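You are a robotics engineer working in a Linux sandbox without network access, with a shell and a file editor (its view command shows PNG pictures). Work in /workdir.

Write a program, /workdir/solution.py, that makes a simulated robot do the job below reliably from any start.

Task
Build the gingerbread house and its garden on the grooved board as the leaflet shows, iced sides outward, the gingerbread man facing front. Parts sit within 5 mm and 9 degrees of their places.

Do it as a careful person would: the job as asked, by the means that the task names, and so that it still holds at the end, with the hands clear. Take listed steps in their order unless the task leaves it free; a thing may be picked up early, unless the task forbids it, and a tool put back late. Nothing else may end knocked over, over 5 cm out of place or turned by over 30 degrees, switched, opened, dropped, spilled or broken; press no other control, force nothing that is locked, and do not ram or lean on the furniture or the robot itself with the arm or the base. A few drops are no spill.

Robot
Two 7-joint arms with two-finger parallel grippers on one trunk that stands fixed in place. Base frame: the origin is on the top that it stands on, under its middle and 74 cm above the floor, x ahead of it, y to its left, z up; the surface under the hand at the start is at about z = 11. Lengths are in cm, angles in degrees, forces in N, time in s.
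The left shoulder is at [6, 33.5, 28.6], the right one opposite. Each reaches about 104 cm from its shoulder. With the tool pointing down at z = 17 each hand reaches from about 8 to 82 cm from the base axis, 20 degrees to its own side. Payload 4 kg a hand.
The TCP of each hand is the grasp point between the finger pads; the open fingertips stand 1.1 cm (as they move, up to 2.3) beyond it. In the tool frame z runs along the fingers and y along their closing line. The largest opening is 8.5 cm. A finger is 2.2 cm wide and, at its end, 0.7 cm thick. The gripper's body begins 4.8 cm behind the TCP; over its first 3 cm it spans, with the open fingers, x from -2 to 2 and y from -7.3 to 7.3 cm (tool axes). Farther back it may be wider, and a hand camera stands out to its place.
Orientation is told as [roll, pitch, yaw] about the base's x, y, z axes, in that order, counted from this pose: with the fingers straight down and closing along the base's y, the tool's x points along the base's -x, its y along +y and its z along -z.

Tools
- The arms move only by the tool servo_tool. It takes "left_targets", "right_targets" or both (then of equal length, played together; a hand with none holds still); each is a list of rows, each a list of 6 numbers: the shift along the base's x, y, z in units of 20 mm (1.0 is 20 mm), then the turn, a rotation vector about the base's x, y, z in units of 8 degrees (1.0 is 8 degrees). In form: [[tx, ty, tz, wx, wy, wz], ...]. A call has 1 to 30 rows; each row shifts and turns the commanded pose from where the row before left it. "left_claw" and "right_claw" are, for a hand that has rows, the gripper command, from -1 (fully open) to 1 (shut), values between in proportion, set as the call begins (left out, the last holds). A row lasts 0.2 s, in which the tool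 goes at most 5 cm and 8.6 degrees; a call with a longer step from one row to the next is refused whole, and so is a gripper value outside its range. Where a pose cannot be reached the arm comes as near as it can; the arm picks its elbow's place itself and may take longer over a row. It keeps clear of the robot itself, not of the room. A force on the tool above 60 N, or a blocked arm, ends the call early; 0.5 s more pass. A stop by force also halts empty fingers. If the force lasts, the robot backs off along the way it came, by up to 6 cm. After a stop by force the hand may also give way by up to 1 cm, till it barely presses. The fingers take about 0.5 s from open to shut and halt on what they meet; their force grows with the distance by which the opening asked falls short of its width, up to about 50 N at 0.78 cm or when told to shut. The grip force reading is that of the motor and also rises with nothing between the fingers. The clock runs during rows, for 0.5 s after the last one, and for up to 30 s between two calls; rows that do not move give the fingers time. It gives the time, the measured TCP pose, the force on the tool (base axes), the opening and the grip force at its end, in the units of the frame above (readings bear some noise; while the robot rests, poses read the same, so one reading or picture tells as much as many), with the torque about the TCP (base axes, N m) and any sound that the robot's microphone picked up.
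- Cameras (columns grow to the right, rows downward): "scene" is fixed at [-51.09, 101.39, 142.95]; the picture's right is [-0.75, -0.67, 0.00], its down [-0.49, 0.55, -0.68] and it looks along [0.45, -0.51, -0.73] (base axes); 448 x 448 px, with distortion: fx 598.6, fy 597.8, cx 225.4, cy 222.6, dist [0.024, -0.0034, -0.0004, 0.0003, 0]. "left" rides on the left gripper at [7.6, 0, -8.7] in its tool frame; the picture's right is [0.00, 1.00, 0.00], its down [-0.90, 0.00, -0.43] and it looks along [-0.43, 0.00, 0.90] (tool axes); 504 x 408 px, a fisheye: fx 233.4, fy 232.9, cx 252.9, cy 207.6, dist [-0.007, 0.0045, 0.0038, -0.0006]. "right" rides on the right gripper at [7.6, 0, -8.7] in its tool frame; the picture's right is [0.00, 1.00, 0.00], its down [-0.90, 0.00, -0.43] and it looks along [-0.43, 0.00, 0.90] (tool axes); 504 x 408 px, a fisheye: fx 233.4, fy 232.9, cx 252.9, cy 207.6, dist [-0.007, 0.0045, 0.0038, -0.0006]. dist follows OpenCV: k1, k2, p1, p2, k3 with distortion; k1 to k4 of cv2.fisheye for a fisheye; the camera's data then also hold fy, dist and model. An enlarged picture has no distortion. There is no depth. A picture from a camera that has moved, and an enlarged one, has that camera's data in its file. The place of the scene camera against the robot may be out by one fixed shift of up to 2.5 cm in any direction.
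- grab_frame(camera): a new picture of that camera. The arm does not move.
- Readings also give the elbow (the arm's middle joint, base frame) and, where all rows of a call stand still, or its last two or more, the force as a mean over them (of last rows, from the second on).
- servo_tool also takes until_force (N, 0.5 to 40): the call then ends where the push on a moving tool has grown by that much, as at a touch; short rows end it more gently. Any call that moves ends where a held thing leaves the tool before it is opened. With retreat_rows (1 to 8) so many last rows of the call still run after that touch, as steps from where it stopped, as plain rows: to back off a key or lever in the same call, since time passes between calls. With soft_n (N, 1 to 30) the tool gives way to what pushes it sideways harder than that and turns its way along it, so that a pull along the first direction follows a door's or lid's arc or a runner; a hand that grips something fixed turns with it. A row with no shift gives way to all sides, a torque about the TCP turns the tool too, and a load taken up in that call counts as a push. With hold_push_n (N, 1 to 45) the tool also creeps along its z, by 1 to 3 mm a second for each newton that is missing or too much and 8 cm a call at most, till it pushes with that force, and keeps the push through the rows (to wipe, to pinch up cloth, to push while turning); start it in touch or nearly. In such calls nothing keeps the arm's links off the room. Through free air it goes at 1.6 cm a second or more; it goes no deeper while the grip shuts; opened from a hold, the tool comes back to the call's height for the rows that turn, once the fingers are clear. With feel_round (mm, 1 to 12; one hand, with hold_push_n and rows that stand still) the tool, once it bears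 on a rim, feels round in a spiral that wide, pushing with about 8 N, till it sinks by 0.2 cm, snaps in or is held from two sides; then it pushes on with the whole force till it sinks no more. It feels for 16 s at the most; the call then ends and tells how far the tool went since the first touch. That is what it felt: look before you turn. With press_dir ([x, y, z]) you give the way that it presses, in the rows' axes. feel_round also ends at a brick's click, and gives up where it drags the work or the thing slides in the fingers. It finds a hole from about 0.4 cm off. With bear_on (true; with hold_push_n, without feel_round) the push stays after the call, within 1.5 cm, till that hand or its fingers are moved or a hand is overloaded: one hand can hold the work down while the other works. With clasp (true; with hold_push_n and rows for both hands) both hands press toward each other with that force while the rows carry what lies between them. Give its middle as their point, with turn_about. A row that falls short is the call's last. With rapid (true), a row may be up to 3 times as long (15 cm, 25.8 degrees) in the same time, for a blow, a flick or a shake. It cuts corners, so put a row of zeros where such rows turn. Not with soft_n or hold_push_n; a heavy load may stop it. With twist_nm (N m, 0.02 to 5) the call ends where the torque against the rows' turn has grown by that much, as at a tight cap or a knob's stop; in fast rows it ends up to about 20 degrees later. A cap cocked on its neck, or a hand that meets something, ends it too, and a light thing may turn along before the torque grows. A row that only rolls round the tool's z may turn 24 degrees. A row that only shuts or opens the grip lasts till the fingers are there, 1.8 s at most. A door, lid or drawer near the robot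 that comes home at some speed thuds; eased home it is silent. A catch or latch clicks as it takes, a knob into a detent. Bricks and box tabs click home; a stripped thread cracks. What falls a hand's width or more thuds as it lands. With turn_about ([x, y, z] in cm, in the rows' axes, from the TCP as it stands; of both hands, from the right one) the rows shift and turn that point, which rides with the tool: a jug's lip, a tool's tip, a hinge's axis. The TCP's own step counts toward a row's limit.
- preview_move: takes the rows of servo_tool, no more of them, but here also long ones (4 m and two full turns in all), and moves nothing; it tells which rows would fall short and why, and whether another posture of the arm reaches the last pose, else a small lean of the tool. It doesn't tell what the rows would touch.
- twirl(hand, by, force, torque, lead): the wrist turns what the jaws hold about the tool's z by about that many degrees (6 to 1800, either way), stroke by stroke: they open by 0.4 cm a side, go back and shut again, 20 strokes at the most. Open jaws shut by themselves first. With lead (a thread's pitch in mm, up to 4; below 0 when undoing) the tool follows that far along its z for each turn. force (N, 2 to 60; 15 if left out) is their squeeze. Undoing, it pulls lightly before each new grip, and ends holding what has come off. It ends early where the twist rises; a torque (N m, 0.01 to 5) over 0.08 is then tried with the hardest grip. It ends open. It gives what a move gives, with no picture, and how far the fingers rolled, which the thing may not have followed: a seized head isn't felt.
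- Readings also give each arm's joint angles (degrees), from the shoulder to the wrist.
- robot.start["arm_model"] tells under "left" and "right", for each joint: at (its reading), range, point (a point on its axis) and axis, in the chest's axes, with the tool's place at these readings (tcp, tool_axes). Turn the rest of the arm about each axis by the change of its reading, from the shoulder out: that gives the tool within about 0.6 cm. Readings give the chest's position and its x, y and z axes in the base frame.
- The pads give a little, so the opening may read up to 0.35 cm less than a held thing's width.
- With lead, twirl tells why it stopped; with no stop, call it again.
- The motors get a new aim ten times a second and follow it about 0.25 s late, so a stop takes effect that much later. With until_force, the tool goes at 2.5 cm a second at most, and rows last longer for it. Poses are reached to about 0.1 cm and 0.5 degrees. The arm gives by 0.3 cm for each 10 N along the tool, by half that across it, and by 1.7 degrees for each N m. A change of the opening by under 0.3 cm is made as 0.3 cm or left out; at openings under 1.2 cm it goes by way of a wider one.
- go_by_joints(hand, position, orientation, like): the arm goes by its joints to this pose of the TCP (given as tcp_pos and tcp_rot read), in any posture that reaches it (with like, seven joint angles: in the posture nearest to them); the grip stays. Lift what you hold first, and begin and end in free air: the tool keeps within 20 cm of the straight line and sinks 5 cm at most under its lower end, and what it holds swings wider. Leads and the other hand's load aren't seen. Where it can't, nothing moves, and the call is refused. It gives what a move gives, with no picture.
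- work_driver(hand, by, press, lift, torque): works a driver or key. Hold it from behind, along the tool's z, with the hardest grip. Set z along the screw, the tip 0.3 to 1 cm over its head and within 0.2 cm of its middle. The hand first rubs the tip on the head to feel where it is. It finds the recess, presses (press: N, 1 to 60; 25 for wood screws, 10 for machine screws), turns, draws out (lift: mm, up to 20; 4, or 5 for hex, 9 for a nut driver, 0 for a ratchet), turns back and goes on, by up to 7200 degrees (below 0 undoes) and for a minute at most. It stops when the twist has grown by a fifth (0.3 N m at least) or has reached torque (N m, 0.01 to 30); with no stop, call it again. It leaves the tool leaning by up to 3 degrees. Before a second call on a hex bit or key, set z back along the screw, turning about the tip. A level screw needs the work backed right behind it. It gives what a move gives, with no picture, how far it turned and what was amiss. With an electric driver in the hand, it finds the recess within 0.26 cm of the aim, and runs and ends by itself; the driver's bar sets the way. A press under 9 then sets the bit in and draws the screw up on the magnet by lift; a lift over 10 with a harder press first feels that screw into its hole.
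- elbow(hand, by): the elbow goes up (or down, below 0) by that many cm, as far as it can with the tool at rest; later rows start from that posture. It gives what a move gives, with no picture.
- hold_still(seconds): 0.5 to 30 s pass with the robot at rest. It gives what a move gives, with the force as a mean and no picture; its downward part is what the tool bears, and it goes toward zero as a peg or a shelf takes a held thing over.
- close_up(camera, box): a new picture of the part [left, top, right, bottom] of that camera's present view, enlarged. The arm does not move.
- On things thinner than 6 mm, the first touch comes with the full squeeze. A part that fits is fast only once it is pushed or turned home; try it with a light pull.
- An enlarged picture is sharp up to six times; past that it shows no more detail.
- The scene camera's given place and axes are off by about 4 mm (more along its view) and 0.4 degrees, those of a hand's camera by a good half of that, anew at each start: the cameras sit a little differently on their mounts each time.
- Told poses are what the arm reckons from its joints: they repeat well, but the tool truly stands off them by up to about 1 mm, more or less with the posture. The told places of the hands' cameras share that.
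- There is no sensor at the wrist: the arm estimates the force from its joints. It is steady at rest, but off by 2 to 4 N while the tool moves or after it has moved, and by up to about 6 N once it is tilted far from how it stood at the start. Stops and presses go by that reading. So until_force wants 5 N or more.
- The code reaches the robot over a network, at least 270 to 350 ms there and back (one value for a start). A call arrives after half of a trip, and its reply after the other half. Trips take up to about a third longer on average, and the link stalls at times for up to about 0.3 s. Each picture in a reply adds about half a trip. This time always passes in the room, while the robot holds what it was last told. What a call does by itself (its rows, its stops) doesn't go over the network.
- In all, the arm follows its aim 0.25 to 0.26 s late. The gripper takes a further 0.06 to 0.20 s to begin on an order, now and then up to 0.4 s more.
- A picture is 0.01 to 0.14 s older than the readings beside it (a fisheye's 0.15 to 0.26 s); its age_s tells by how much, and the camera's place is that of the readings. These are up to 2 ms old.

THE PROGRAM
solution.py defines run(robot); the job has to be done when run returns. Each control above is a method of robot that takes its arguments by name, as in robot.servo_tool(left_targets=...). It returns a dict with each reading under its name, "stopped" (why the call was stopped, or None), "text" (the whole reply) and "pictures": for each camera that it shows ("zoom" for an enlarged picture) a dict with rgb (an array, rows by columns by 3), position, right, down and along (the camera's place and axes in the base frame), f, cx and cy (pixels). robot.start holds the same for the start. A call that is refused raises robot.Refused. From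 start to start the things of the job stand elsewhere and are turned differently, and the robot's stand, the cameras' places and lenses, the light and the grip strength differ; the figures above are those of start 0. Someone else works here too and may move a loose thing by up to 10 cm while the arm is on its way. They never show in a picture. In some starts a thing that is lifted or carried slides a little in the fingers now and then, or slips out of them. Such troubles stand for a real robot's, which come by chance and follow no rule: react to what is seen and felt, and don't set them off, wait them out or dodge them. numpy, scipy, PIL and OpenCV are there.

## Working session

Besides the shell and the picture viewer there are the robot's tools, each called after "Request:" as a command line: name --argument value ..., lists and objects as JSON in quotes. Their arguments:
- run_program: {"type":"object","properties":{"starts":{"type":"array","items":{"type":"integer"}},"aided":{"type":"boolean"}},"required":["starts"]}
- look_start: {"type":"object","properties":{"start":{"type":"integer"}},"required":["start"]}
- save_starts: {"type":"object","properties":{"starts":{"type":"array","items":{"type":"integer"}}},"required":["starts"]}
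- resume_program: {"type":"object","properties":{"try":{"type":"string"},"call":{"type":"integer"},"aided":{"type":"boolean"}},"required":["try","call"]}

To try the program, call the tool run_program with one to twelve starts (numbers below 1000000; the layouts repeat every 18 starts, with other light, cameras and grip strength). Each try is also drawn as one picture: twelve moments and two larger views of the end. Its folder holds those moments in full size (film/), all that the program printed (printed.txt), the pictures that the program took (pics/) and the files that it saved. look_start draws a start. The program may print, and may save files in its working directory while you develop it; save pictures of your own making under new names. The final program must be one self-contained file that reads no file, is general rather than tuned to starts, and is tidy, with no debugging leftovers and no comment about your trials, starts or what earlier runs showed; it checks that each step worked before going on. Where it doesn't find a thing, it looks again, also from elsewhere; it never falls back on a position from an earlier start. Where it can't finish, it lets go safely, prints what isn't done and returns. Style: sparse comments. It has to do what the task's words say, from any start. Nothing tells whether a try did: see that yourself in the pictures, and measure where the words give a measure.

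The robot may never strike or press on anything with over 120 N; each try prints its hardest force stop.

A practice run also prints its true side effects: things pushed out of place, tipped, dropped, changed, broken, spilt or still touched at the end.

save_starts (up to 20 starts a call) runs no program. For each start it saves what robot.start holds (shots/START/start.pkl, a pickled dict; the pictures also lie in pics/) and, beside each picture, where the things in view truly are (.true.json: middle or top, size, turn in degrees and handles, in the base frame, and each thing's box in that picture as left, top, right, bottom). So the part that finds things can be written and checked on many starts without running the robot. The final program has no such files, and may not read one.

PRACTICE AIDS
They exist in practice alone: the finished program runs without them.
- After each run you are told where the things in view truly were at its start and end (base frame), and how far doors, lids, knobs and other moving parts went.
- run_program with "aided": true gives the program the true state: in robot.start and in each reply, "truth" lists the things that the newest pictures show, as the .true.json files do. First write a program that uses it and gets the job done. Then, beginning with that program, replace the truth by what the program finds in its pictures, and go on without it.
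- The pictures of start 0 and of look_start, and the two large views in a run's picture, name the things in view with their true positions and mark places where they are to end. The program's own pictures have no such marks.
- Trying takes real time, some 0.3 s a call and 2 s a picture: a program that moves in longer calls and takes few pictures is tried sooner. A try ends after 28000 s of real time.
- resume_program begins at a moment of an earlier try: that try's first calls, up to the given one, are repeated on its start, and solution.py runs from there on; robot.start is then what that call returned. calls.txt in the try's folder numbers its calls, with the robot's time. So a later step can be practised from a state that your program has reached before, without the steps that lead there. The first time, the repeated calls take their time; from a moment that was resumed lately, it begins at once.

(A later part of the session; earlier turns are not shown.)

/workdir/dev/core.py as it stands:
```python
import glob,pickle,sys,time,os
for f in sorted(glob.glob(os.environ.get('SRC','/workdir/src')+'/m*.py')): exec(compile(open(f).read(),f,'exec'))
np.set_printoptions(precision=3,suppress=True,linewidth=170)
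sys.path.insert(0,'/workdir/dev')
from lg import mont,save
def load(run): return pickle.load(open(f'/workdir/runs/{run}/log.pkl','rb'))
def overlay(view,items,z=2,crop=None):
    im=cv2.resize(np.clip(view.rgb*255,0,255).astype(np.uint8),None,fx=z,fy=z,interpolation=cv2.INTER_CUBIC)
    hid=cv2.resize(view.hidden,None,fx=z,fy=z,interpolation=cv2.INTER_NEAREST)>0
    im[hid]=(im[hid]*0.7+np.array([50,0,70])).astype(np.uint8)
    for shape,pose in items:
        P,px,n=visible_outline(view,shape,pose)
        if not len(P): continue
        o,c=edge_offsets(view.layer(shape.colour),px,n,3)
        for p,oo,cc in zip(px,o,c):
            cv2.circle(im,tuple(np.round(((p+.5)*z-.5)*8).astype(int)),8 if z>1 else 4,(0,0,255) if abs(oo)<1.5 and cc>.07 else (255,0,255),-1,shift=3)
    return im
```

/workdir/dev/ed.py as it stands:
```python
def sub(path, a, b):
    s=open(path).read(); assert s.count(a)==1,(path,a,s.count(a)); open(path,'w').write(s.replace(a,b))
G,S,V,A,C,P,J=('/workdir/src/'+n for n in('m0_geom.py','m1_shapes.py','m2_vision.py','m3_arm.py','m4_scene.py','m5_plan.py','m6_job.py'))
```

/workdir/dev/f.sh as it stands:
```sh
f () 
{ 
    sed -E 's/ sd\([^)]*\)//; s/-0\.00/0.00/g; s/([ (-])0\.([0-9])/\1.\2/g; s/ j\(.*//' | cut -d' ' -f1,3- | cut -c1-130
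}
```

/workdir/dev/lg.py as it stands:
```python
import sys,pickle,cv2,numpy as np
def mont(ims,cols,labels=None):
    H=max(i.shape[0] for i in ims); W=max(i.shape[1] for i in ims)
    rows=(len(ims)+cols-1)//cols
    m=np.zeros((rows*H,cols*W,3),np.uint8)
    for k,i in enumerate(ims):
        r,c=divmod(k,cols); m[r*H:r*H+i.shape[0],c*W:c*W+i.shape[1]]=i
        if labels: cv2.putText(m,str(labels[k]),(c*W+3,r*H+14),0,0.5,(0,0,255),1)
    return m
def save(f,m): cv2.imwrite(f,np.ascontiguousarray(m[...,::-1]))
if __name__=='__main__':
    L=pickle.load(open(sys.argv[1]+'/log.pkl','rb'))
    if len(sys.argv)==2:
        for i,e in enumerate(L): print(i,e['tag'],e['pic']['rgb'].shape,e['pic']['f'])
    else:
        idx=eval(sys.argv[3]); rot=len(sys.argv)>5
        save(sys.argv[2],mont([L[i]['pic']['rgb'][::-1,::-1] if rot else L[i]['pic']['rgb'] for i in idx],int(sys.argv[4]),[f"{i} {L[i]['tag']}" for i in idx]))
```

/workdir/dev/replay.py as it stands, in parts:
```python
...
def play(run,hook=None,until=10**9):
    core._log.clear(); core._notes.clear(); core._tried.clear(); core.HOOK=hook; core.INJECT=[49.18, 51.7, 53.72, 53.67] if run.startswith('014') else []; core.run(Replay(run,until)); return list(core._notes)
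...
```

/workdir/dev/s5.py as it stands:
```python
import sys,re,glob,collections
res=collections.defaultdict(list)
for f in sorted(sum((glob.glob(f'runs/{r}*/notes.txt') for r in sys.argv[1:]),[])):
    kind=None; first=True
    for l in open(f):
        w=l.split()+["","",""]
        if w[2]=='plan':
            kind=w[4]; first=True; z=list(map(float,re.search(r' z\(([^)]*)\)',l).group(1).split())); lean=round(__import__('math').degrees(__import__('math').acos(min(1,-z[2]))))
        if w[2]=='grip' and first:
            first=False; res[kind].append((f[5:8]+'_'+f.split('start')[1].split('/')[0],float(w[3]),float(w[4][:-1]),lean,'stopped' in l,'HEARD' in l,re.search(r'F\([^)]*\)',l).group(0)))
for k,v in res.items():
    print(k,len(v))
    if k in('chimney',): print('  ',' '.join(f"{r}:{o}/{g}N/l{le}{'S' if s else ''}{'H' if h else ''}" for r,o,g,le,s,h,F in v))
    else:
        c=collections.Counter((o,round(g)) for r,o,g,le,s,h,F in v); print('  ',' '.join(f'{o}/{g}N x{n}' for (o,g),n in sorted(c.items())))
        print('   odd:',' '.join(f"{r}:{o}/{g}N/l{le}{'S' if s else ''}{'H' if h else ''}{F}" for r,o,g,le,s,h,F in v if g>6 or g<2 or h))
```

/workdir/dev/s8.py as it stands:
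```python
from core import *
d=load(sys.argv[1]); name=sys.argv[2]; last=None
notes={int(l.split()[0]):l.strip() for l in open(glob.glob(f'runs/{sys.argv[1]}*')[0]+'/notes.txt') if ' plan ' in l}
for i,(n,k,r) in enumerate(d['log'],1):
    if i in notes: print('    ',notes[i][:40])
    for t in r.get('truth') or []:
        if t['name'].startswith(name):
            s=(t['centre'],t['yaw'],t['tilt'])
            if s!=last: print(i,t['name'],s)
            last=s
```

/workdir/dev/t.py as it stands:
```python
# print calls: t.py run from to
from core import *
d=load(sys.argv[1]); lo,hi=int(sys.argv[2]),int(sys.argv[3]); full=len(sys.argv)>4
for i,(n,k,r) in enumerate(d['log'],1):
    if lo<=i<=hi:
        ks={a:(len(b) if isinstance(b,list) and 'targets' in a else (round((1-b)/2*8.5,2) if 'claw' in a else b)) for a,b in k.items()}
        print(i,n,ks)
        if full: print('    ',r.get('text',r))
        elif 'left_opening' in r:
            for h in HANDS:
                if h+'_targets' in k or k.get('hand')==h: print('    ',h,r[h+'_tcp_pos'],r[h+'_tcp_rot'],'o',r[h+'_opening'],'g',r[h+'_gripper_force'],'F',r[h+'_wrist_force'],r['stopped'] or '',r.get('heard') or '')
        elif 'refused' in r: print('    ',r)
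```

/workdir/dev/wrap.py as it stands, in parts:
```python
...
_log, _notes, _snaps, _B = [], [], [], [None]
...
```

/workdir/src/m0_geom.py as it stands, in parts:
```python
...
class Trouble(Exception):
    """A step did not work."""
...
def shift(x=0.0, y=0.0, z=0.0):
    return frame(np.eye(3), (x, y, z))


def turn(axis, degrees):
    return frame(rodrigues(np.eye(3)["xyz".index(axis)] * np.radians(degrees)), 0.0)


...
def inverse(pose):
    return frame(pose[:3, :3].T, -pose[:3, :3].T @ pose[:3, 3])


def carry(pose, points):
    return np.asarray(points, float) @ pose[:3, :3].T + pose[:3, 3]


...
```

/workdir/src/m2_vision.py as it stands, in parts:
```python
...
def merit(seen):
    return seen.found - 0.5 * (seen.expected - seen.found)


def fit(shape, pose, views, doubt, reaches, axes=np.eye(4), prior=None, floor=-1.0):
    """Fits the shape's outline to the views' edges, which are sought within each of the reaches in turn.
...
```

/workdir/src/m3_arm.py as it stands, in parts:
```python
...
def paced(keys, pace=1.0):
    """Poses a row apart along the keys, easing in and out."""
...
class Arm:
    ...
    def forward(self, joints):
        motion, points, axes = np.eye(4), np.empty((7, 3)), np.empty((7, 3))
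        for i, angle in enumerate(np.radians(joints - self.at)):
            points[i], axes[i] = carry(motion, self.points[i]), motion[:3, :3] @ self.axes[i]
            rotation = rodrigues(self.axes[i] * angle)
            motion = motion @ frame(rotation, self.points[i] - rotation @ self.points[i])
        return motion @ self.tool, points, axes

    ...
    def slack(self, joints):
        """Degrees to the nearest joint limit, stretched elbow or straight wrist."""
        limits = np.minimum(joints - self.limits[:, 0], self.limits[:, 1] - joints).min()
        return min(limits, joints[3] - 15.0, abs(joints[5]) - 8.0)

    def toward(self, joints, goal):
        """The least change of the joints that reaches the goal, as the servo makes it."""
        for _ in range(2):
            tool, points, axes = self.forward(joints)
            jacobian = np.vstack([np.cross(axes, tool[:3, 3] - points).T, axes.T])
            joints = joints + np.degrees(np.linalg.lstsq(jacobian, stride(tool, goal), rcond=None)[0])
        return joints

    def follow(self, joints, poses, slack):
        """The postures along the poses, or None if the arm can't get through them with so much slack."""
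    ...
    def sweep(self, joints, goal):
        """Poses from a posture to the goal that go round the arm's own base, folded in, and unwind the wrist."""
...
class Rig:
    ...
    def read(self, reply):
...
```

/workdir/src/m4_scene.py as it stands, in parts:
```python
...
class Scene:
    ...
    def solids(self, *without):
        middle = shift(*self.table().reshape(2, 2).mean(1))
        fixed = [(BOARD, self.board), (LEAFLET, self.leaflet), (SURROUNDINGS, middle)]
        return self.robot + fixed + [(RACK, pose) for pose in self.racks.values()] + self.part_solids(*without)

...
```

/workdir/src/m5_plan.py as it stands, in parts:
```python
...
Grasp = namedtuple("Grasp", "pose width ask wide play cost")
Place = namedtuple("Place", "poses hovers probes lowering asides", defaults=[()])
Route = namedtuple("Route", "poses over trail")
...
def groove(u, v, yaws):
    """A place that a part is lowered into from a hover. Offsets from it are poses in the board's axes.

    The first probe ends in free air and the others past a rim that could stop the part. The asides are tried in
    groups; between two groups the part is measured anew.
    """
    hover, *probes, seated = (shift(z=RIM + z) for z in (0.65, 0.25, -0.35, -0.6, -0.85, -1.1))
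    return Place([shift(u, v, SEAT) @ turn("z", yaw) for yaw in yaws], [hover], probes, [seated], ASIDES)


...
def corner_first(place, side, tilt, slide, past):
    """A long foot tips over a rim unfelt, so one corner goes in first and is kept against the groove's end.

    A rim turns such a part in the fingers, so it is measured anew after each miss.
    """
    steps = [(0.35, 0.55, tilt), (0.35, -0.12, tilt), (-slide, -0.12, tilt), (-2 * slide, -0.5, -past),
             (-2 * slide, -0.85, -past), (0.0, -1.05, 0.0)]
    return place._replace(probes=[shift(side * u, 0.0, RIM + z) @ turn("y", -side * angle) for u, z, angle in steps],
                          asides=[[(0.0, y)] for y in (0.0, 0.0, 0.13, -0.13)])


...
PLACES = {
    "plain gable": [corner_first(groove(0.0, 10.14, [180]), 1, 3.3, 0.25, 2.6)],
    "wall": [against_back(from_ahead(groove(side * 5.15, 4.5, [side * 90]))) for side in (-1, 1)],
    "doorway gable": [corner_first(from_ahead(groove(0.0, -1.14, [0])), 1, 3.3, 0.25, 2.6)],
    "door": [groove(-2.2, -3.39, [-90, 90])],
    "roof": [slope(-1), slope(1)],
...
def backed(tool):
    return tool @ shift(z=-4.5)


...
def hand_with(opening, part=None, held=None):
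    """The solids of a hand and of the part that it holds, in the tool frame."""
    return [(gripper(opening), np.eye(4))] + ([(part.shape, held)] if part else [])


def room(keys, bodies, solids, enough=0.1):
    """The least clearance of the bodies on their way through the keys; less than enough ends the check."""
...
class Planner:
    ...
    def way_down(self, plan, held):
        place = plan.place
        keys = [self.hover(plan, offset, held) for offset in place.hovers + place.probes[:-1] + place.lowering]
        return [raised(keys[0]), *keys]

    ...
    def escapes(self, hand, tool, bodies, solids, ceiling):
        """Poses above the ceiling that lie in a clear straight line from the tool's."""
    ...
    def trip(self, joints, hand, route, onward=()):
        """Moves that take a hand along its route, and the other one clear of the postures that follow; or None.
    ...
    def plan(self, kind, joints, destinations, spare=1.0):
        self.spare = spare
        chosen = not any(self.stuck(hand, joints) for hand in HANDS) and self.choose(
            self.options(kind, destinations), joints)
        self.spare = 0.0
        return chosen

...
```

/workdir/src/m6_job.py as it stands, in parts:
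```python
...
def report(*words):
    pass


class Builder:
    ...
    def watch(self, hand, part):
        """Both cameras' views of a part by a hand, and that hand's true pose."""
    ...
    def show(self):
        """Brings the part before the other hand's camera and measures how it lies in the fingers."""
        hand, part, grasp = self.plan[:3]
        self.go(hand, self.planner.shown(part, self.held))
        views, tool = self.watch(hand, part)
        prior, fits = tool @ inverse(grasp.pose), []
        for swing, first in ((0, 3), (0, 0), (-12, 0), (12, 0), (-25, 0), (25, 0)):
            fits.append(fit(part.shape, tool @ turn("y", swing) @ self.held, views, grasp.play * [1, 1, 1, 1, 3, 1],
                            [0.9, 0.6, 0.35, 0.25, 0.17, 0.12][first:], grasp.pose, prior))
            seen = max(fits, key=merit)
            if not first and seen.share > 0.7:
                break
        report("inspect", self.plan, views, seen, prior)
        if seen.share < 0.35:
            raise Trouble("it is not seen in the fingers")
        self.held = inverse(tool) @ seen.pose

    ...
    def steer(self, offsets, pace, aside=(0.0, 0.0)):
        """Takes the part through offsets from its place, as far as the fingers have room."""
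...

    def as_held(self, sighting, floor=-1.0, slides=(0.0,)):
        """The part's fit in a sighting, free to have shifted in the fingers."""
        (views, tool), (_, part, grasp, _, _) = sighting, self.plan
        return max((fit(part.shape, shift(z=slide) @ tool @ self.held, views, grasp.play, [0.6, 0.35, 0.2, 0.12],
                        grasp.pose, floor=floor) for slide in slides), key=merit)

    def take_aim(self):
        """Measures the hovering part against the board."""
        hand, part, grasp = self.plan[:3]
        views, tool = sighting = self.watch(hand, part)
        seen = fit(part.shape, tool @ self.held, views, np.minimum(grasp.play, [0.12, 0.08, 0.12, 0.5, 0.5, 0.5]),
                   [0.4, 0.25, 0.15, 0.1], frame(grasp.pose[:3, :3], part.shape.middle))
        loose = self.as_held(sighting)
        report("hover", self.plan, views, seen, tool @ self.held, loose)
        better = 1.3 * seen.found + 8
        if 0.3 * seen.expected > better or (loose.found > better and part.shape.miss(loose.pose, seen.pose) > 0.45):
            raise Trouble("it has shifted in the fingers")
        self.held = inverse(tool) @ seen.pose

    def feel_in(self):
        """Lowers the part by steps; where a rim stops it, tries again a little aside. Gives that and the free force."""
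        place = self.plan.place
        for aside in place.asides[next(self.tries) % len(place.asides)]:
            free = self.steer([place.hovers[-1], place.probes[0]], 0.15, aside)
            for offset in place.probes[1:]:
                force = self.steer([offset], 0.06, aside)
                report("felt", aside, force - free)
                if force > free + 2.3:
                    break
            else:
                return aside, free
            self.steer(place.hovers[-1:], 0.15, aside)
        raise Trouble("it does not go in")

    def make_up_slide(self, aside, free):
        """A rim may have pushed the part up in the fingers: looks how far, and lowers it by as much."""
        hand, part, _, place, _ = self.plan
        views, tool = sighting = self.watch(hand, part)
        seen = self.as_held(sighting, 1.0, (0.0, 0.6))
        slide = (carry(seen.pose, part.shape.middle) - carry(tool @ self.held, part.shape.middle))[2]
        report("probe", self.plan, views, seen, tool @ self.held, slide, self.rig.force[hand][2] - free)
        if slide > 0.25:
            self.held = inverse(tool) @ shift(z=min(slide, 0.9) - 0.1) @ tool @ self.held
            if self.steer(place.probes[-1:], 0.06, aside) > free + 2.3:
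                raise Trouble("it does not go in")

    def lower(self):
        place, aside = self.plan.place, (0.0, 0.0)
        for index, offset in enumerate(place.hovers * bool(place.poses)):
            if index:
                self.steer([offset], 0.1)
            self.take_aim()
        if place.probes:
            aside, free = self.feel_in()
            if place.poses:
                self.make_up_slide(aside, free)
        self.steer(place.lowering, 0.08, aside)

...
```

View /workdir/dev/a1.png

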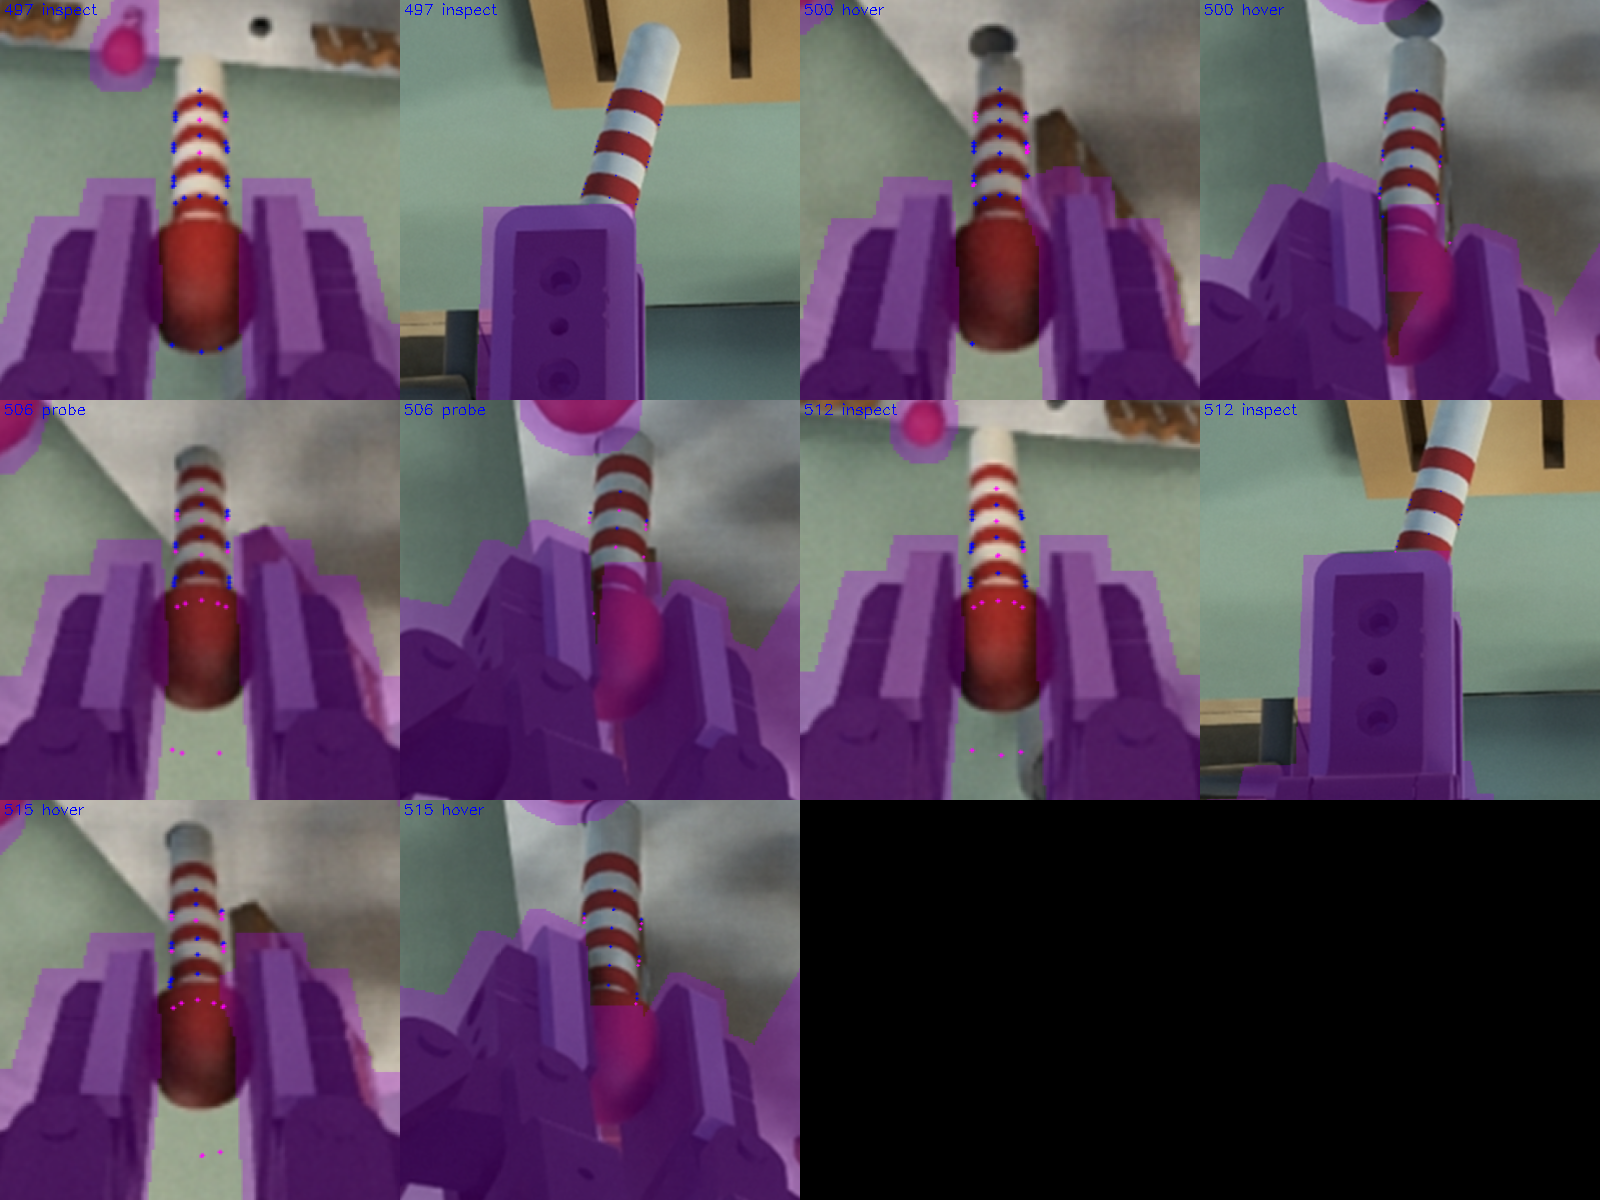

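```bash
cd /workdir; source dev/f.sh; for s in "71 160 235" "54 180 225" "61 105 150"; do set -- $s; echo "--- $1"; awk -v a=$2 -v b=$3 '$1>=a && $1<=b' runs/025_start$1/notes.txt | grep -v -E "register|steer|sighted" | f; done; python3 dev/t.py 025_start71 176 203 | cut -c1-170
```

```text
--- 71
161 grip 2.11 4.0N F(-.4 -.6 1.7) 
165 inspect 234/287 (-.18 -.06 -.08)(-.1 -.7 -.3) T roof pane(.20 .00 .17) y0 t1 g2.11/3.8
168 hover 209/261 (.01 -.05 .04)(.2 1.2 .1) T roof pane(.08 -.01 .24) y0 t39 g2.11/3.3 L208
173 released roof 207/229 (.02 .01 -.03)(-.1 .5 -.6) T roof pane(-.07 -.08 .10) y0 t40
173 plan == roof right g(-.0 -.0 3.3) z(.00 .00 -1.00) at (43 -40) to (3.5 4.5)
175 again (.01 .01 .00)(.0 .0 -.0)
177 near (.02 .06 .00)(.0 .0 .1)
179 grip 2.11 3.9N F(.9 -2.2 .9) 
184 inspect 205/273 (-.16 -.04 .06)(-.0 -.4 -.1) g2.11/3.3
184 trouble there is no clear way
187 inspect 207/273 (-.16 -.02 .05)(.0 -.5 -.1) g2.11/3.9
187 trouble there is no clear way
190 inspect 207/273 (-.16 -.02 .05)(.0 -.5 -.1) g2.11/4.0
190 trouble there is no clear way
193 inspect 208/274 (-.16 -.02 .05)(.0 -.5 -.1) g2.11/3.4
193 trouble there is no clear way
196 inspect 207/273 (-.16 -.02 .04)(.0 -.5 -.1) g2.11/3.7
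196 trouble there is no clear way
200 plan == roof right g(-.0 -.0 3.3) z(.00 .00 -1.00) at (43 -40) to (3.5 4.5)
202 again (.19 -.05 .00)(.0 .0 .1)
204 near (-.01 .07 .00)(.0 .0 .0)
206 grip 2.11 3.3N F(1.1 -1.8 1.0) 
210 inspect 205/272 (-.16 -.05 .01)(-.1 -.6 .1) g2.11/3.3
214 hover 157/232 (.00 .10 .04)(.2 .1 -.1) g2.11/3.5 L158
219 released roof 129/132 (-.03 -.01 .00)(.1 -.6 -.2)
219 plan == chimney left g(.0 .0 5.0) z(.00 .00 -1.00) at (4 -17) to (.0 7.5)
222 again (-.12 .23 .00)(.0 .0 -.3)
224 near (-.06 .11 .00)(.0 .0 -.2)
226 grip 3.97 .8N F(-.9 -.4 .1) 
232 grip 3.97 .3N F(-.8 -.1 .8) 
--- 54
183 inspect 164/284 (-.02 -.17 -.01)(.6 3.1 1.3) T roof pane(.13 -.12 .28) y180 t12 g2.12/3.6
186 hover 188/226 (.04 .00 .06)(-.9 -2.5 -.1) T roof pane(-.06 -.07 .16) y178 t37 g2.12/3.5 L170
191 released roof 91/109 (.16 -.11 -.11)(-.1 .5 .0) T roof pane(.06 -.14 .29) y180 t40
191 plan == chimney right g(-.0 .0 5.1) z(.00 .00 -1.00) at (39 -43) to (.0 7.5)
193 again (-.10 .06 .00)(.0 .0 4.4)
195 trouble it is gone
198 look_for chimney 1
201 look_for chimney 0
201 plan == chimney right g(-.3 .0 5.0) z(.26 .00 -.97) at (34 -41) to (.0 7.5)
203 again (-.21 .05 .00)(.0 .0 1.5)
205 near (-.10 .04 .00)(.0 .0 3.7)
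207 grip 2.75 .7N F(-2.4 -3.0 -1.1) 
213 grip 2.75 .5N F(.4 -.4 -2.2) 
219 grip 2.75 3.2N F(-3.3 -1.7 -.2) 
224 inspect 49/82 (.17 .01 -.04)(-.2 -.5 -.3) g2.75/2.3
--- 61
106 again (-.16 -.20 .00)(.0 .0 .2) T doorway g(.03 -.01 .02) y-0 t0
108 near (-.02 -.10 .00)(-.3 -.0 .3) T doorway g(.05 .05 .03) y-0 t0
110 grip .67 2.8N F(-.2 1.1 .1) 
115 inspect 220/273 (.09 .01 -.10)(.1 -.1 -.1) T doorway g(.07 -.16 -.03) y0 t16 g0.67/2.8
119 hover 150/166 (-.19 .03 -.01)(.0 .2 -.0) T doorway g(.16 -.11 .12) y-1 t0 g0.67/3.1 L148
122 hover 144/161 (-.12 .01 -.11)(.0 .1 -.0) T doorway g(.30 -.14 .24) y-1 t0 g0.67/3.1 L147
124 felt (.0, .0) .0
125 felt (.0, .0) 2.4 MISS
127 trouble it does not go in
133 inspect 235/281 (.08 .01 -.12)(.1 -.0 -.1) T doorway g(.06 -.16 .06) y-1 t15 g0.67/3.1
137 hover 156/165 (-.16 -.02 .04)(-.2 .2 .1) T doorway g(.11 -.13 .12) y-0 t1 g0.67/2.9 L156
140 hover 143/158 (-.05 .00 -.05)(-.0 -.1 -.0) T doorway g(.20 -.18 .08) y-0 t1 g0.67/3.1 L143
142 felt (.0, .0) -.2
143 felt (.0, .0) -.4
144 felt (.0, .0) -.5
145 felt (.0, .0) .5
146 felt (.0, .0) .0
148 probe 114/123 (-.27 -.01 -.06)(-.1 1.4 -.0) T doorway g(.23 -.15 .15) y-0 t1 g0.67/2.8 RISE -.06 dF .0
176 servo_tool {'right_targets': 5, 'right_claw': 3.42}
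     right [42.95, -40.06, 7.72] [-0.1, 0.0, 180.0] o 3.39 g 0.1 F [0.1, -0.4, -1.1]  
177 grab_frame {'camera': 'right'}
178 servo_tool {'right_targets': 5}
     right [42.97, -40.01, 3.22] [-0.1, 0.0, 180.0] o 3.39 g 0.0 F [0.6, -0.9, 0.8]  
179 servo_tool {'right_targets': 2, 'right_claw': 2.02}
     right [42.96, -40.01, 3.24] [-0.1, 0.0, 180.0] o 2.11 g 3.9 F [0.9, -2.2, 0.9]  
180 servo_tool {'right_targets': 4}
     right [42.95, -40.03, 5.8] [-0.1, 0.0, 179.9] o 2.11 g 4.0 F [0.2, 0.2, -2.7]  
181 servo_tool {'right_targets': 17}
     right [25.84, 5.74, 24.64] [0.1, -0.1, 179.9] o 2.11 g 3.3 F [1.6, -2.0, -1.5]  
182 grab_frame {'camera': 'right'}
183 close_up {'camera': 'left', 'box': [201, 22, 382, 203]}
184 close_up {'camera': 'left', 'box': [168, 137, 331, 299]}
185 elbow {'hand': 'right', 'by': 30.0}
     right [25.88, 5.72, 24.62] [0.1, -0.1, 179.8] o 2.11 g 3.9 F [1.8, -2.1, -1.7]  
186 grab_frame {'camera': 'right'}
187 close_up {'camera': 'left', 'box': [169, 138, 331, 300]}
188 elbow {'hand': 'right', 'by': 30.0}
     right [25.88, 5.72, 24.63] [0.1, -0.1, 179.8] o 2.11 g 4.0 F [1.7, -2.0, -1.7]  
189 grab_frame {'camera': 'right'}
190 close_up {'camera': 'left', 'box': [169, 138, 331, 300]}
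191 elbow {'hand': 'right', 'by': 30.0}
     right [25.87, 5.72, 24.62] [0.1, -0.1, 179.8] o 2.11 g 3.4 F [1.6, -1.9, -1.6]  
192 grab_frame {'camera': 'right'}
193 close_up {'camera': 'left', 'box': [169, 138, 331, 300]}
194 elbow {'hand': 'right', 'by': 30.0}
     right [25.87, 5.72, 24.63] [0.1, -0.1, 179.8] o 2.11 g 3.7 F [1.8, -2.0, -1.7]  
195 grab_frame {'camera': 'right'}
196 close_up {'camera': 'left', 'box': [169, 138, 331, 300]}
197 servo_tool {'right_targets': 22}
     right [42.92, -39.83, 4.2] [0.3, 0.0, -179.9] o 2.11 g 3.8 F [1.2, -2.2, 0.1]  
198 servo_tool {'right_targets': 4}
     right [42.92, -39.86, 3.25] [0.3, 0.0, -179.9] o 2.11 g 3.5 F [2.0, -1.0, 0.2]  
199 servo_tool {'right_targets': 2, 'right_claw': 3.0}
     right [42.94, -39.85, 3.26] [0.3, 0.1, -179.9] o 2.96 g 0.1 F [2.0, -0.9, 0.9]  
200 servo_tool {'right_targets': 5}
     right [42.93, -39.82, 7.83] [0.3, 0.1, -179.9] o 2.96 g 0.1 F [2.0, -2.7, -1.6]  
201 servo_tool {'right_targets': 5, 'right_claw': 0.0}
     right [42.95, -40.0, 17.84] [0.3, 0.1, -179.9] o 0.0 g 34.4 F [0.7, -1.9, -1.4]  
202 grab_frame {'camera': 'right'}
203 servo_tool {'right_targets': 5, 'right_claw': 3.42}
     right [42.98, -39.79, 7.75] [0.3, 0.0, 179.6] o 3.39 g 0.1 F [1.8, -0.8, -2.2]  
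```

```bash
cd /workdir; cat > dev/u20.py <<'E'
import replay, core
from core import *
def hook(tag,*a):
    if tag=='trouble' and len(core._log)==184:
        b=core._B[0]; pl=b.planner; plan=b.plan; J=b.rig.joints; hand=plan.hand
        print(J)
        for spare in (1.0,0.0):
          pl.spare=spare
          for held in (b.held, inverse(plan.grasp.pose)):
            keys=pl.way_down(plan,held); bodies=hand_with(plan.grasp.width,plan.part,held)
            route=pl.route(hand,J[hand],[],keys[:2],bodies,plan.part)
            print(spare,'route',bool(route))
            if not route:
                arm=pl.arms[hand]; solids=b.scene.solids(plan.part); t=arm.forward(J[hand])[0]
                for c in (15,22,29):
                    fi,la=(pl.escapes(hand,x,bodies,solids,c) for x in (t,keys[0])); print(c,len(fi),len(la))
                    for first in fi:
                      for last in la:
                        sw=arm.sweep(J[hand],last); poses=paced([t,first,*sw]); q=J[hand]
                        for g in poses+paced([last,*keys[:2]],.8):
                            q2=arm.toward(q,g)
                            if arm.slack(q2)<1 or np.abs(q2-q).max()>35: print('  fail',q.round(),q2.round(),g[:3,3]); break
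                            q=q2
                        else: print('  ok',min(room([x],bodies,solids) for x in paced([first,*sw])))
            else:
                onward=pl.follow(hand, route.trail[-1], paced([*keys[1:], backed(keys[-1])])); print('onward',bool(onward), route.trail[-1])
                if onward: print('trip',bool(pl.trip(J,hand,route,onward)))
        pl.spare=0
replay.play('025_start71',hook,185)
E
python3 dev/u20.py
```

```text
{'left': array([  9.8,  -8.9,  26. , 119.8, -28.9,  82.2, -62.8]), 'right': array([ 49.5,  21.8, -18.5,  92.3,   7.3,  67.3, -69.8])}
1.0 route True
onward False [ -5.44   31.483 -38.746 129.359 -76.673  14.395  42.87 ]
1.0 route True
onward False [ -5.832  31.696 -38.445 129.765 -79.263  14.901  46.038]
0.0 route True
onward False [-10.611  34.398 -46.62  129.201 -68.593   9.313  35.535]
0.0 route True
onward False [-11.612  35.007 -47.275 129.588 -71.557   9.062  39.166]
placed 6
```

```bash
cd /workdir; python3 - <<'E'
import re,glob,numpy as np
for f in sorted(glob.glob('runs/02[015]*/notes.txt')):
    first=False
    for l in open(f):
        w=l.split()
        if w[2]=='plan': kind=w[4]; first=True
        if w[2] in('inspect','hover'):
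            g=re.findall(r'\(([^)]*)\)',l); a=np.array(g[0].split(),float); b=np.array(g[1].split(),float)
            if (first or w[2]=='hover') and (np.abs(a).max()>0.42 or np.abs(b).max()>4): print(f[5:-10],kind,re.sub(r' sd\([^)]*\)','',l.strip())[:150])
            first=False
E
```

```text
020_start18 chimney 197 317s inspect 51/80 (0.53 -0.06 -0.20)(-0.6 -7.5 0.1) g2.75/4.0
020_start18 fence 343 556s inspect 84/110 (-0.02 -0.01 -0.08)(0.0 6.8 -0.1) T biscuit f(0.05 -0.07 -0.08) y-0 t16 g0.68/3.4
020_start22 fence 439 720s inspect 99/107 (0.17 -0.02 -0.20)(-0.0 -8.8 -0.0) T biscuit f(-0.09 0.04 0.03) y0 t21 g0.68/5.1
020_start24 fence 391 661s inspect 88/112 (0.24 0.12 -0.21)(0.0 -8.1 -0.0) T biscuit f(-0.08 -0.06 -0.12) y-0 t14 g0.68/2.8
020_start26 post 504 802s inspect 54/59 (-0.56 -0.37 0.05)(-0.4 0.5 0.4) T candy pos(0.00 -0.17 -0.02) y166 t30 g1.68/6.2
020_start31 fence 353 586s inspect 80/108 (-0.15 -0.03 -0.15)(0.0 6.5 -0.1) T biscuit f(-0.04 -0.04 -0.05) y0 t23 g0.67/4.6
020_start31 fence 382 638s inspect 87/114 (0.16 -0.01 -0.09)(0.0 -5.2 -0.0) T biscuit f(0.01 0.01 0.01) y0 t3 g0.67/3.9
020_start34 fence 332 568s inspect 78/114 (-0.02 -0.02 0.08)(-0.0 5.5 -0.0) T biscuit f(0.08 -0.00 -0.09) y0 t17 g0.68/3.0
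021_start19 fence 375 662s inspect 72/92 (-0.45 -0.07 0.09)(-0.0 0.2 -0.1) T biscuit f(0.06 -0.22 -0.08) y1 t45 g0.67/3.8
021_start28 fence 359 614s inspect 81/102 (0.01 -0.05 0.09)(-0.0 4.3 -0.0) T biscuit f(0.08 -0.08 0.02) y-0 t33 g0.68/3.3
021_start30 fence 366 597s inspect 84/106 (0.17 -0.03 0.03)(0.0 5.1 -0.1) T biscuit f(0.07 -0.01 -0.02) y-0 t25 g0.68/2.8
021_start33 roof 188 322s inspect 172/301 (-0.09 -0.44 -0.06)(0.4 3.1 1.2) T roof pane(-0.04 -0.26 0.22) y0 t27 g2.07/3.7
021_start33 chimney 215 364s inspect 45/75 (0.06 0.08 0.45)(0.4 0.1 0.1) g2.76/4.5
021_start36 chimney 199 333s inspect 44/84 (0.52 -0.02 -0.29)(-0.1 -9.1 0.1) g2.76/3.7
021_start36 post 438 752s inspect 55/64 (-0.39 0.58 0.10)(0.3 0.4 0.4) T candy pos(-0.09 -0.03 -0.06) y-119 t30 g1.68/4.8
021_start42 fence 387 716s inspect 21/95 (-0.12 -0.04 1.58)(-0.0 -14.2 -0.0) g0.80/32.5
021_start42 fence 431 794s inspect 9/116 (-0.18 -0.01 -0.15)(0.0 -7.9 -0.0) g0.59/0.1
021_start42 fence 444 825s inspect 11/114 (0.73 0.00 -0.06)(0.0 -7.9 -0.0) g0.65/0.1
021_start42 fence 601 1156s inspect 10/115 (0.03 -0.01 -0.13)(0.0 -13.4 -0.0) g0.65/0.0
021_start42 fence 625 1221s inspect 12/116 (-0.26 -0.01 -0.16)(0.0 -7.4 -0.0) g0.59/0.0
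021_start42 fence 753 1556s inspect 11/96 (1.29 0.00 -0.43)(0.0 -14.4 -0.0) g0.65/0.1
021_start50 wall 81 154s inspect 76/78 (0.70 0.01 -0.08)(-0.0 -3.0 0.0) T window wa(0.06 0.66 -0.01) y-0 t0 g0.68/3.1
025_start54 post 466 822s inspect 62/67 (-0.38 0.67 0.02)(0.4 0.1 0.2) T candy pos(0.08 -0.06 0.01) y-119 t30 g1.67/4.8
025_start60 door 142 242s inspect 45/62 (0.48 0.05 0.06)(0.0 -1.8 -0.0) T biscuit d(-0.01 -0.04 -0.01) y0 t15 g0.68/3.1
025_start70 chimney 214 341s inspect 50/80 (-0.34 0.07 -0.09)(0.8 5.5 0.0) g2.76/4.6
```

```bash
cd /workdir; cat > dev/u21.py <<'E'
import replay, core
from core import *
from multiprocessing import Pool
def one(run):
    out=[]
    def hook(tag,*a):
        if tag=='probe':
            plan,views,seen,ref=a[:4]; part,grasp=plan.part,plan.grasp; row=[]
            for true in (0.0,0.5,0.85):
                base=shift(z=-true)@ref
                for s in (0.0,0.6):
                    f=fit(part.shape,shift(z=s)@base,views,grasp.play,[0.6,0.35,0.2,0.12],grasp.pose,floor=1.0)
                    row+=[merit(f),f.expected,(carry(f.pose,part.shape.middle)-carry(base,part.shape.middle))[2]]
            out.append((run,len(core._log),part.kind,row))
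    replay.play(run,hook); return out
if __name__=='__main__':
    runs=[r[5:] for r in sorted(glob.glob('runs/025_*'))]
    with Pool(2) as P: res=sum(P.map(one,runs),[])
    pickle.dump(res,open('dev/u21.pkl','wb'))
E
time python3 dev/u21.py | tail -3; python3 - <<'E'
import pickle,numpy as np
np.set_printoptions(precision=2,suppress=True,linewidth=200)
res=pickle.load(open('/workdir/dev/u21.pkl','rb'))
for kind in sorted({r[2] for r in res}):
    R=np.array([r[3] for r in res if r[2]==kind]).reshape(-1,3,2,3)
    print(kind,len(R),'expected',R[:,0,0,1].min(),np.median(R[:,0,0,1]))
    for m in (0,0.1,0.2):
        pick=R[:,:,1,0]>R[:,:,0,0]+m*R[:,:,0,1]+2*(m>0)
        z=np.where(pick,R[:,:,1,2],R[:,:,0,2])
        print('   margin',m,'false',(z[:,0]>.25).sum(),'caught .5',(z[:,1]>.25).sum(),'.85',(z[:,2]>.25).sum())
E
```

```text
placed 17
The house and its garden are built.
placed 17
door 12 expected 16.0 28.5
   margin 0 false 0 caught .5 6 .85 10
   margin 0.1 false 0 caught .5 4 .85 2
   margin 0.2 false 0 caught .5 4 .85 1
doorway gable 12 expected 87.0 106.0
   margin 0 false 0 caught .5 4 .85 8
   margin 0.1 false 0 caught .5 3 .85 7
   margin 0.2 false 0 caught .5 3 .85 7
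fence 25 expected 18.0 27.0
   margin 0 false 2 caught .5 20 .85 25
   margin 0.1 false 0 caught .5 17 .85 22
   margin 0.2 false 0 caught .5 17 .85 19
lower tree 24 expected 51.0 76.0
   margin 0 false 0 caught .5 20 .85 15
   margin 0.1 false 0 caught .5 17 .85 4
   margin 0.2 false 0 caught .5 17 .85 2
man 12 expected 28.0 37.0
   margin 0 false 0 caught .5 4 .85 12
   margin 0.1 false 0 caught .5 0 .85 10
   margin 0.2 false 0 caught .5 0 .85 10
plain gable 12 expected 126.0 160.5
   margin 0 false 1 caught .5 12 .85 12
   margin 0.1 false 0 caught .5 10 .85 11
   margin 0.2 false 0 caught .5 10 .85 11
post 25 expected 19.0 52.0
   margin 0 false 2 caught .5 21 .85 23
   margin 0.1 false 0 caught .5 12 .85 10
   margin 0.2 false 0 caught .5 12 .85 5
upper tree 24 expected 42.0 48.0
   margin 0 false 0 caught .5 24 .85 24
   margin 0.1 false 0 caught .5 24 .85 21
   margin 0.2 false 0 caught .5 24 .85 19
wall 24 expected 50.0 70.5
   margin 0 false 0 caught .5 20 .85 24
   margin 0.1 false 0 caught .5 20 .85 24
   margin 0.2 false 0 caught .5 20 .85 24
real	4m43.844s
user	8m51.144s
sys	0m2.969s
```

```bash
cd /workdir/dev; python3 - <<'E'
from ed import *
sub(P,'''Place = namedtuple("Place", "poses hovers probes lowering asides", defaults=[()])''','''Place = namedtuple("Place", "poses hovers probes lowering asides limit", defaults=[(), 2.3])''')
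sub(P,'''    The first probe ends in free air and the others past a rim that could stop the part. The asides are tried in
    groups; between two groups the part is measured anew.''','''    The first probe ends in free air and the others past a rim, which would raise the force by more than the limit.
    The asides are tried in groups; between two groups the part is measured anew.''')
sub(P,'''asides=[[(0.0, y)] for y in (0.0, 0.0, 0.13, -0.13)])''','''asides=[[(0.0, y)] for y in (0.0, 0.0, 0.13, -0.13)], limit=3.5)''')
sub(J,'''        prior, fits = tool @ inverse(grasp.pose), []
        for swing, first in ((0, 3), (0, 0), (-12, 0), (12, 0), (-25, 0), (25, 0)):
            fits.append(fit(part.shape, tool @ turn("y", swing) @ self.held, views, grasp.play * [1, 1, 1, 1, 3, 1],
                            [0.9, 0.6, 0.35, 0.25, 0.17, 0.12][first:], grasp.pose, prior))
''','''        prior, fits = tool @ inverse(grasp.pose), []
        swung = [(tool @ turn("y", swing) @ self.held, 0) for swing in (0, -12, 12, -25, 25)]
        for start, first in [(prior, 3), (tool @ self.held, 3), *swung]:
            fits.append(fit(part.shape, start, views, grasp.play * [1, 1, 1, 1, 3, 1],
                            [0.9, 0.6, 0.35, 0.25, 0.17, 0.12][first:], grasp.pose, prior))
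''')
sub(J,'''    def as_held(self, sighting, floor=-1.0, slides=(0.0,)):
        """The part's fit in a sighting, free to have shifted in the fingers."""
        (views, tool), (_, part, grasp, _, _) = sighting, self.plan
        return max((fit(part.shape, shift(z=slide) @ tool @ self.held, views, grasp.play, [0.6, 0.35, 0.2, 0.12],
                        grasp.pose, floor=floor) for slide in slides), key=merit)
''','''    def as_held(self, views, pose, floor=-1.0):
        """The part's fit near a pose, free to have shifted in the fingers."""
        _, part, grasp = self.plan[:3]
        return fit(part.shape, pose, views, grasp.play, [0.6, 0.35, 0.2, 0.12], grasp.pose, floor=floor)
''')
sub(J,'''        views, tool = sighting = self.watch(hand, part)
        seen = fit(part.shape, tool @ self.held, views, np.minimum''','''        views, tool = self.watch(hand, part)
        seen = fit(part.shape, tool @ self.held, views, np.minimum''')
sub(J,'''        loose = self.as_held(sighting)
''','''        loose = self.as_held(views, tool @ self.held)
''')
sub(J,'''                if force > free + 2.3:
                    break''','''                if force > free + place.limit:
                    break''')
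s=open(J).read(); a=s.index('    def make_up_slide'); b=s.index('    def lower(self)')
s=s[:a]+'''    def slide(self):
        """Looks how far a rim has pushed the part up in the fingers."""
        hand, part = self.plan[:2]
        views, tool = self.watch(hand, part)
        plain, risen = (self.as_held(views, shift(z=z) @ tool @ self.held, 1.0) for z in (0.0, 0.6))
        seen = risen if merit(risen) > merit(plain) + 0.1 * plain.expected + 2 else plain
        slide = (carry(seen.pose, part.shape.middle) - carry(tool @ self.held, part.shape.middle))[2]
        report("probe", self.plan, views, seen, tool @ self.held, slide, 0.0)
        return slide

    def make_up_slide(self, aside, free):
        """Lowers the part by as much as it has been pushed up in the fingers."""
        hand, _, _, place, _ = self.plan
        slide = self.slide()
        if slide > 0.25:
            tool = self.rig.tools[hand]
            self.held = inverse(tool) @ shift(z=min(slide, 0.9) - 0.1) @ tool @ self.held
            if self.steer(place.probes[-1:], 0.06, aside) > free + place.limit or self.slide() > 0.35:
                raise Trouble("it does not go in")

'''+s[b:]
open(J,'w').write(s)
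E
cd ..
source dev/f.sh; python3 dev/replay.py 025_start71 none 495 513 p | f | grep -v -E "steer|register"; grep -h -E "grip " runs/025_*/notes.txt | wc -l; python3 dev/s5.py 025
```

```text
diverged 407 grab_frame servo_tool
placed

236
plain 12
   0.66/3N x1 0.67/3N x4 0.68/3N x4 0.68/4N x1 0.69/4N x2
   odd: 
wall 24
   0.66/3N x2 0.67/2N x3 0.67/3N x4 0.67/4N x1 0.68/3N x9 0.68/4N x1 0.69/3N x3 0.69/4N x1
   odd: 025_67:0.67/1.7N/l8F(0.8 1.0 0.5)
doorway 12
   0.66/3N x1 0.67/2N x1 0.67/3N x3 0.68/3N x2 0.68/4N x3 0.69/3N x1 0.69/4N x1
   odd: 
door 12
   0.67/3N x1 0.67/4N x1 0.68/4N x5 0.69/3N x1 0.69/4N x1 0.7/4N x1 0.71/3N x1 0.73/3N x1
   odd: 
roof 25
   2.06/3N x1 2.06/4N x1 2.08/2N x1 2.08/3N x3 2.08/4N x4 2.08/5N x1 2.09/4N x3 2.11/3N x2 2.11/4N x3 2.12/3N x4 2.12/4N x2
   odd: 
chimney 13
   025_54:2.75/0.7N/l14 025_55:3.96/1.1N/l14 025_56:2.76/0.7N/l0 025_58:2.75/2.3N/l0 025_60:4.0/1.3N/l45 025_61:2.82/1.5N/l34 025_61:2.75/0.6N/l0 025_64:2.76/0.8N/l14 025_66:2.77/0.1N/l0 025_67:2.75/0.2N/l0 025_68:2.76/3.3N/l0 025_70:2.76/0.1N/l0 025_71:3.97/0.8N/l0
lower 24
   0.66/3N x1 0.66/4N x1 0.67/3N x7 0.67/4N x1 0.68/3N x2 0.68/4N x7 0.68/5N x1 0.69/4N x3 0.69/5N x1
   odd: 
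upper 25
   0.66/3N x2 0.67/2N x1 0.67/3N x8 0.68/2N x1 0.68/3N x7 0.68/4N x2 0.69/3N x2 0.69/4N x2
   odd: 
man 12
   1.99/5N x1 2.0/4N x2 2.01/4N x1 2.03/4N x1 2.03/5N x2 2.04/4N x1 2.04/5N x1 2.04/6N x1 2.05/4N x1 2.05/5N x1
   odd: 
fence 26
   0.67/3N x2 0.67/4N x3 0.68/3N x1 0.68/4N x5 0.69/4N x2 0.69/5N x2 0.71/3N x1 0.71/4N x1 0.72/4N x5 0.73/4N x2 7.2/0N x1 7.2/3N x1
   odd: 025_61:7.2/0.2N/l37F(-1.5 0.4 2.0)
post 27
   1.47/0N x2 1.63/4N x3 1.64/4N x2 1.64/5N x2 1.64/6N x1 1.65/4N x5 1.67/4N x2 1.67/5N x1 1.68/3N x2 1.68/4N x7
   odd: 025_71:1.47/0.0N/l14F(1.1 -1.3 -1.1) 025_71:1.47/0.1N/l14F(0.5 -2.5 -1.6)
```

```bash
cd /workdir; source dev/f.sh; cat > dev/u22.py <<'E'
import replay, core
from core import *
for k,v in core.PLACES.items(): v[:]=[p._replace(limit=2.3) for p in v]
n=replay.play('025_start71',None,513); print('\n'.join(x for x in n if int(x.split()[0])>=495))
E
python3 dev/u22.py | f | grep -v -E "steer|register"; python3 dev/s8.py 025_start66 "plain gable" | head -30; grep " plan " runs/025_start66/notes.txt | f | head -9
```

```text
diverged 508 servo_tool elbow
placed
497 inspect 51/55 (-.02 .16 .04)(.5 .6 -.1) T candy pos(.06 -.10 .01) y-159 t15 g1.68/3.9
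500 hover 35/53 (-.01 -.02 .01)(-.0 .0 -.0) T candy pos(.05 -.07 .07) y-159 t0 g1.68/3.8 L33
502 felt (.0, .0) -1.2
503 felt (.0, .0) -2.0
504 felt (.0, .0) -2.0
506 probe 22/50 (-.01 -.02 -.04)(-.0 .0 .0) T candy pos(.01 .06 .06) y-159 t0 g1.68/3.9 RISE -.04 dF .0
1 plain gable ([43.5, -26.5, 6.7], -90.0, 0)
     14 34s plan == plain gable right g(0.0 -
21 plain gable ([43.5, -26.5, 9.2], -90.0, 0)
22 plain gable ([26.0, 1.7, 22.5], 0.0, 1)
23 plain gable ([25.9, 1.7, 22.5], 0.0, 1)
26 plain gable ([42.4, 3.1, 8.8], 95.0, 0)
27 plain gable ([42.5, 3.2, 8.8], 95.0, 0)
29 plain gable ([42.6, 3.1, 8.9], 95.0, 3)
30 plain gable ([42.6, 3.1, 8.1], 95.0, 3)
31 plain gable ([42.5, 3.6, 8.2], 95.0, 4)
32 plain gable ([42.6, 3.2, 7.8], 95.0, 0)
33 plain gable ([42.6, 3.2, 7.5], 95.0, 0)
34 plain gable ([42.6, 3.1, 7.2], 95.0, 0)
36 plain gable ([42.7, 3.1, 7.2], 95.0, 0)
38 plain gable ([42.6, 3.1, 6.9], 95.0, 0)
     42 82s plan == wall right g(0.0 -0.0 7.4
65 plain gable ([42.7, 3.1, 6.9], 95.0, 1)
66 plain gable ([42.6, 3.1, 6.9], 95.0, 0)
     69 119s plan == wall left g(-1.3 0.0 8.0
93 plain gable ([42.9, 3.2, 6.9], 95.0, 3)
     97 157s plan == doorway gable left g(0.0
     127 205s plan == door left g(0.5 -0.0 5.
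     152 244s plan == roof left g(0.2 0.3 3.4
     171 279s plan == roof right g(0.7 0.7 3.
     190 310s plan == chimney right g(-0.0 0.
     214 350s plan == lower tree right g(-0.1
     238 386s plan == lower tree left g(0.1 -
     263 425s plan == upper tree right g(-0.1
     288 467s plan == upper tree left g(-0.1 
     313 505s plan == man left g(-0.0 -0.0 7.
14 plan == plain gable right g(.0 -.0 11.7) z(.00 .00 -1.00) at (43 -26) to (-.0 10.1)
42 plan == wall right g(.0 -.0 7.4) z(.00 .00 -1.00) at (38 -30) to (5.1 4.5)
69 plan == wall left g(-1.3 .0 8.0) z(.26 .00 -.97) at (38 31) to (-5.1 4.5)
97 plan == doorway gable left g(.0 -.0 11.7) z(.00 .00 -1.00) at (44 28) to (.0 -1.1)
127 plan == door left g(.5 -.0 5.6) z(-.14 .00 -.99) at (38 22) to (-2.2 -3.4)
152 plan == roof left g(.2 .3 3.4) z(-.10 -.18 -.98) at (26 51) to (-3.5 4.5)
171 plan == roof right g(.7 .7 3.4) z(-.32 -.32 -.89) at (19 -27) to (3.5 4.5)
190 plan == chimney right g(-.0 .0 5.1) z(.00 .00 -1.00) at (52 -29) to (.0 7.5)
214 plan == lower tree right g(-.1 .0 7.6) z(.14 .00 -.99) at (33 -22) to (10.6 -4.8)
```

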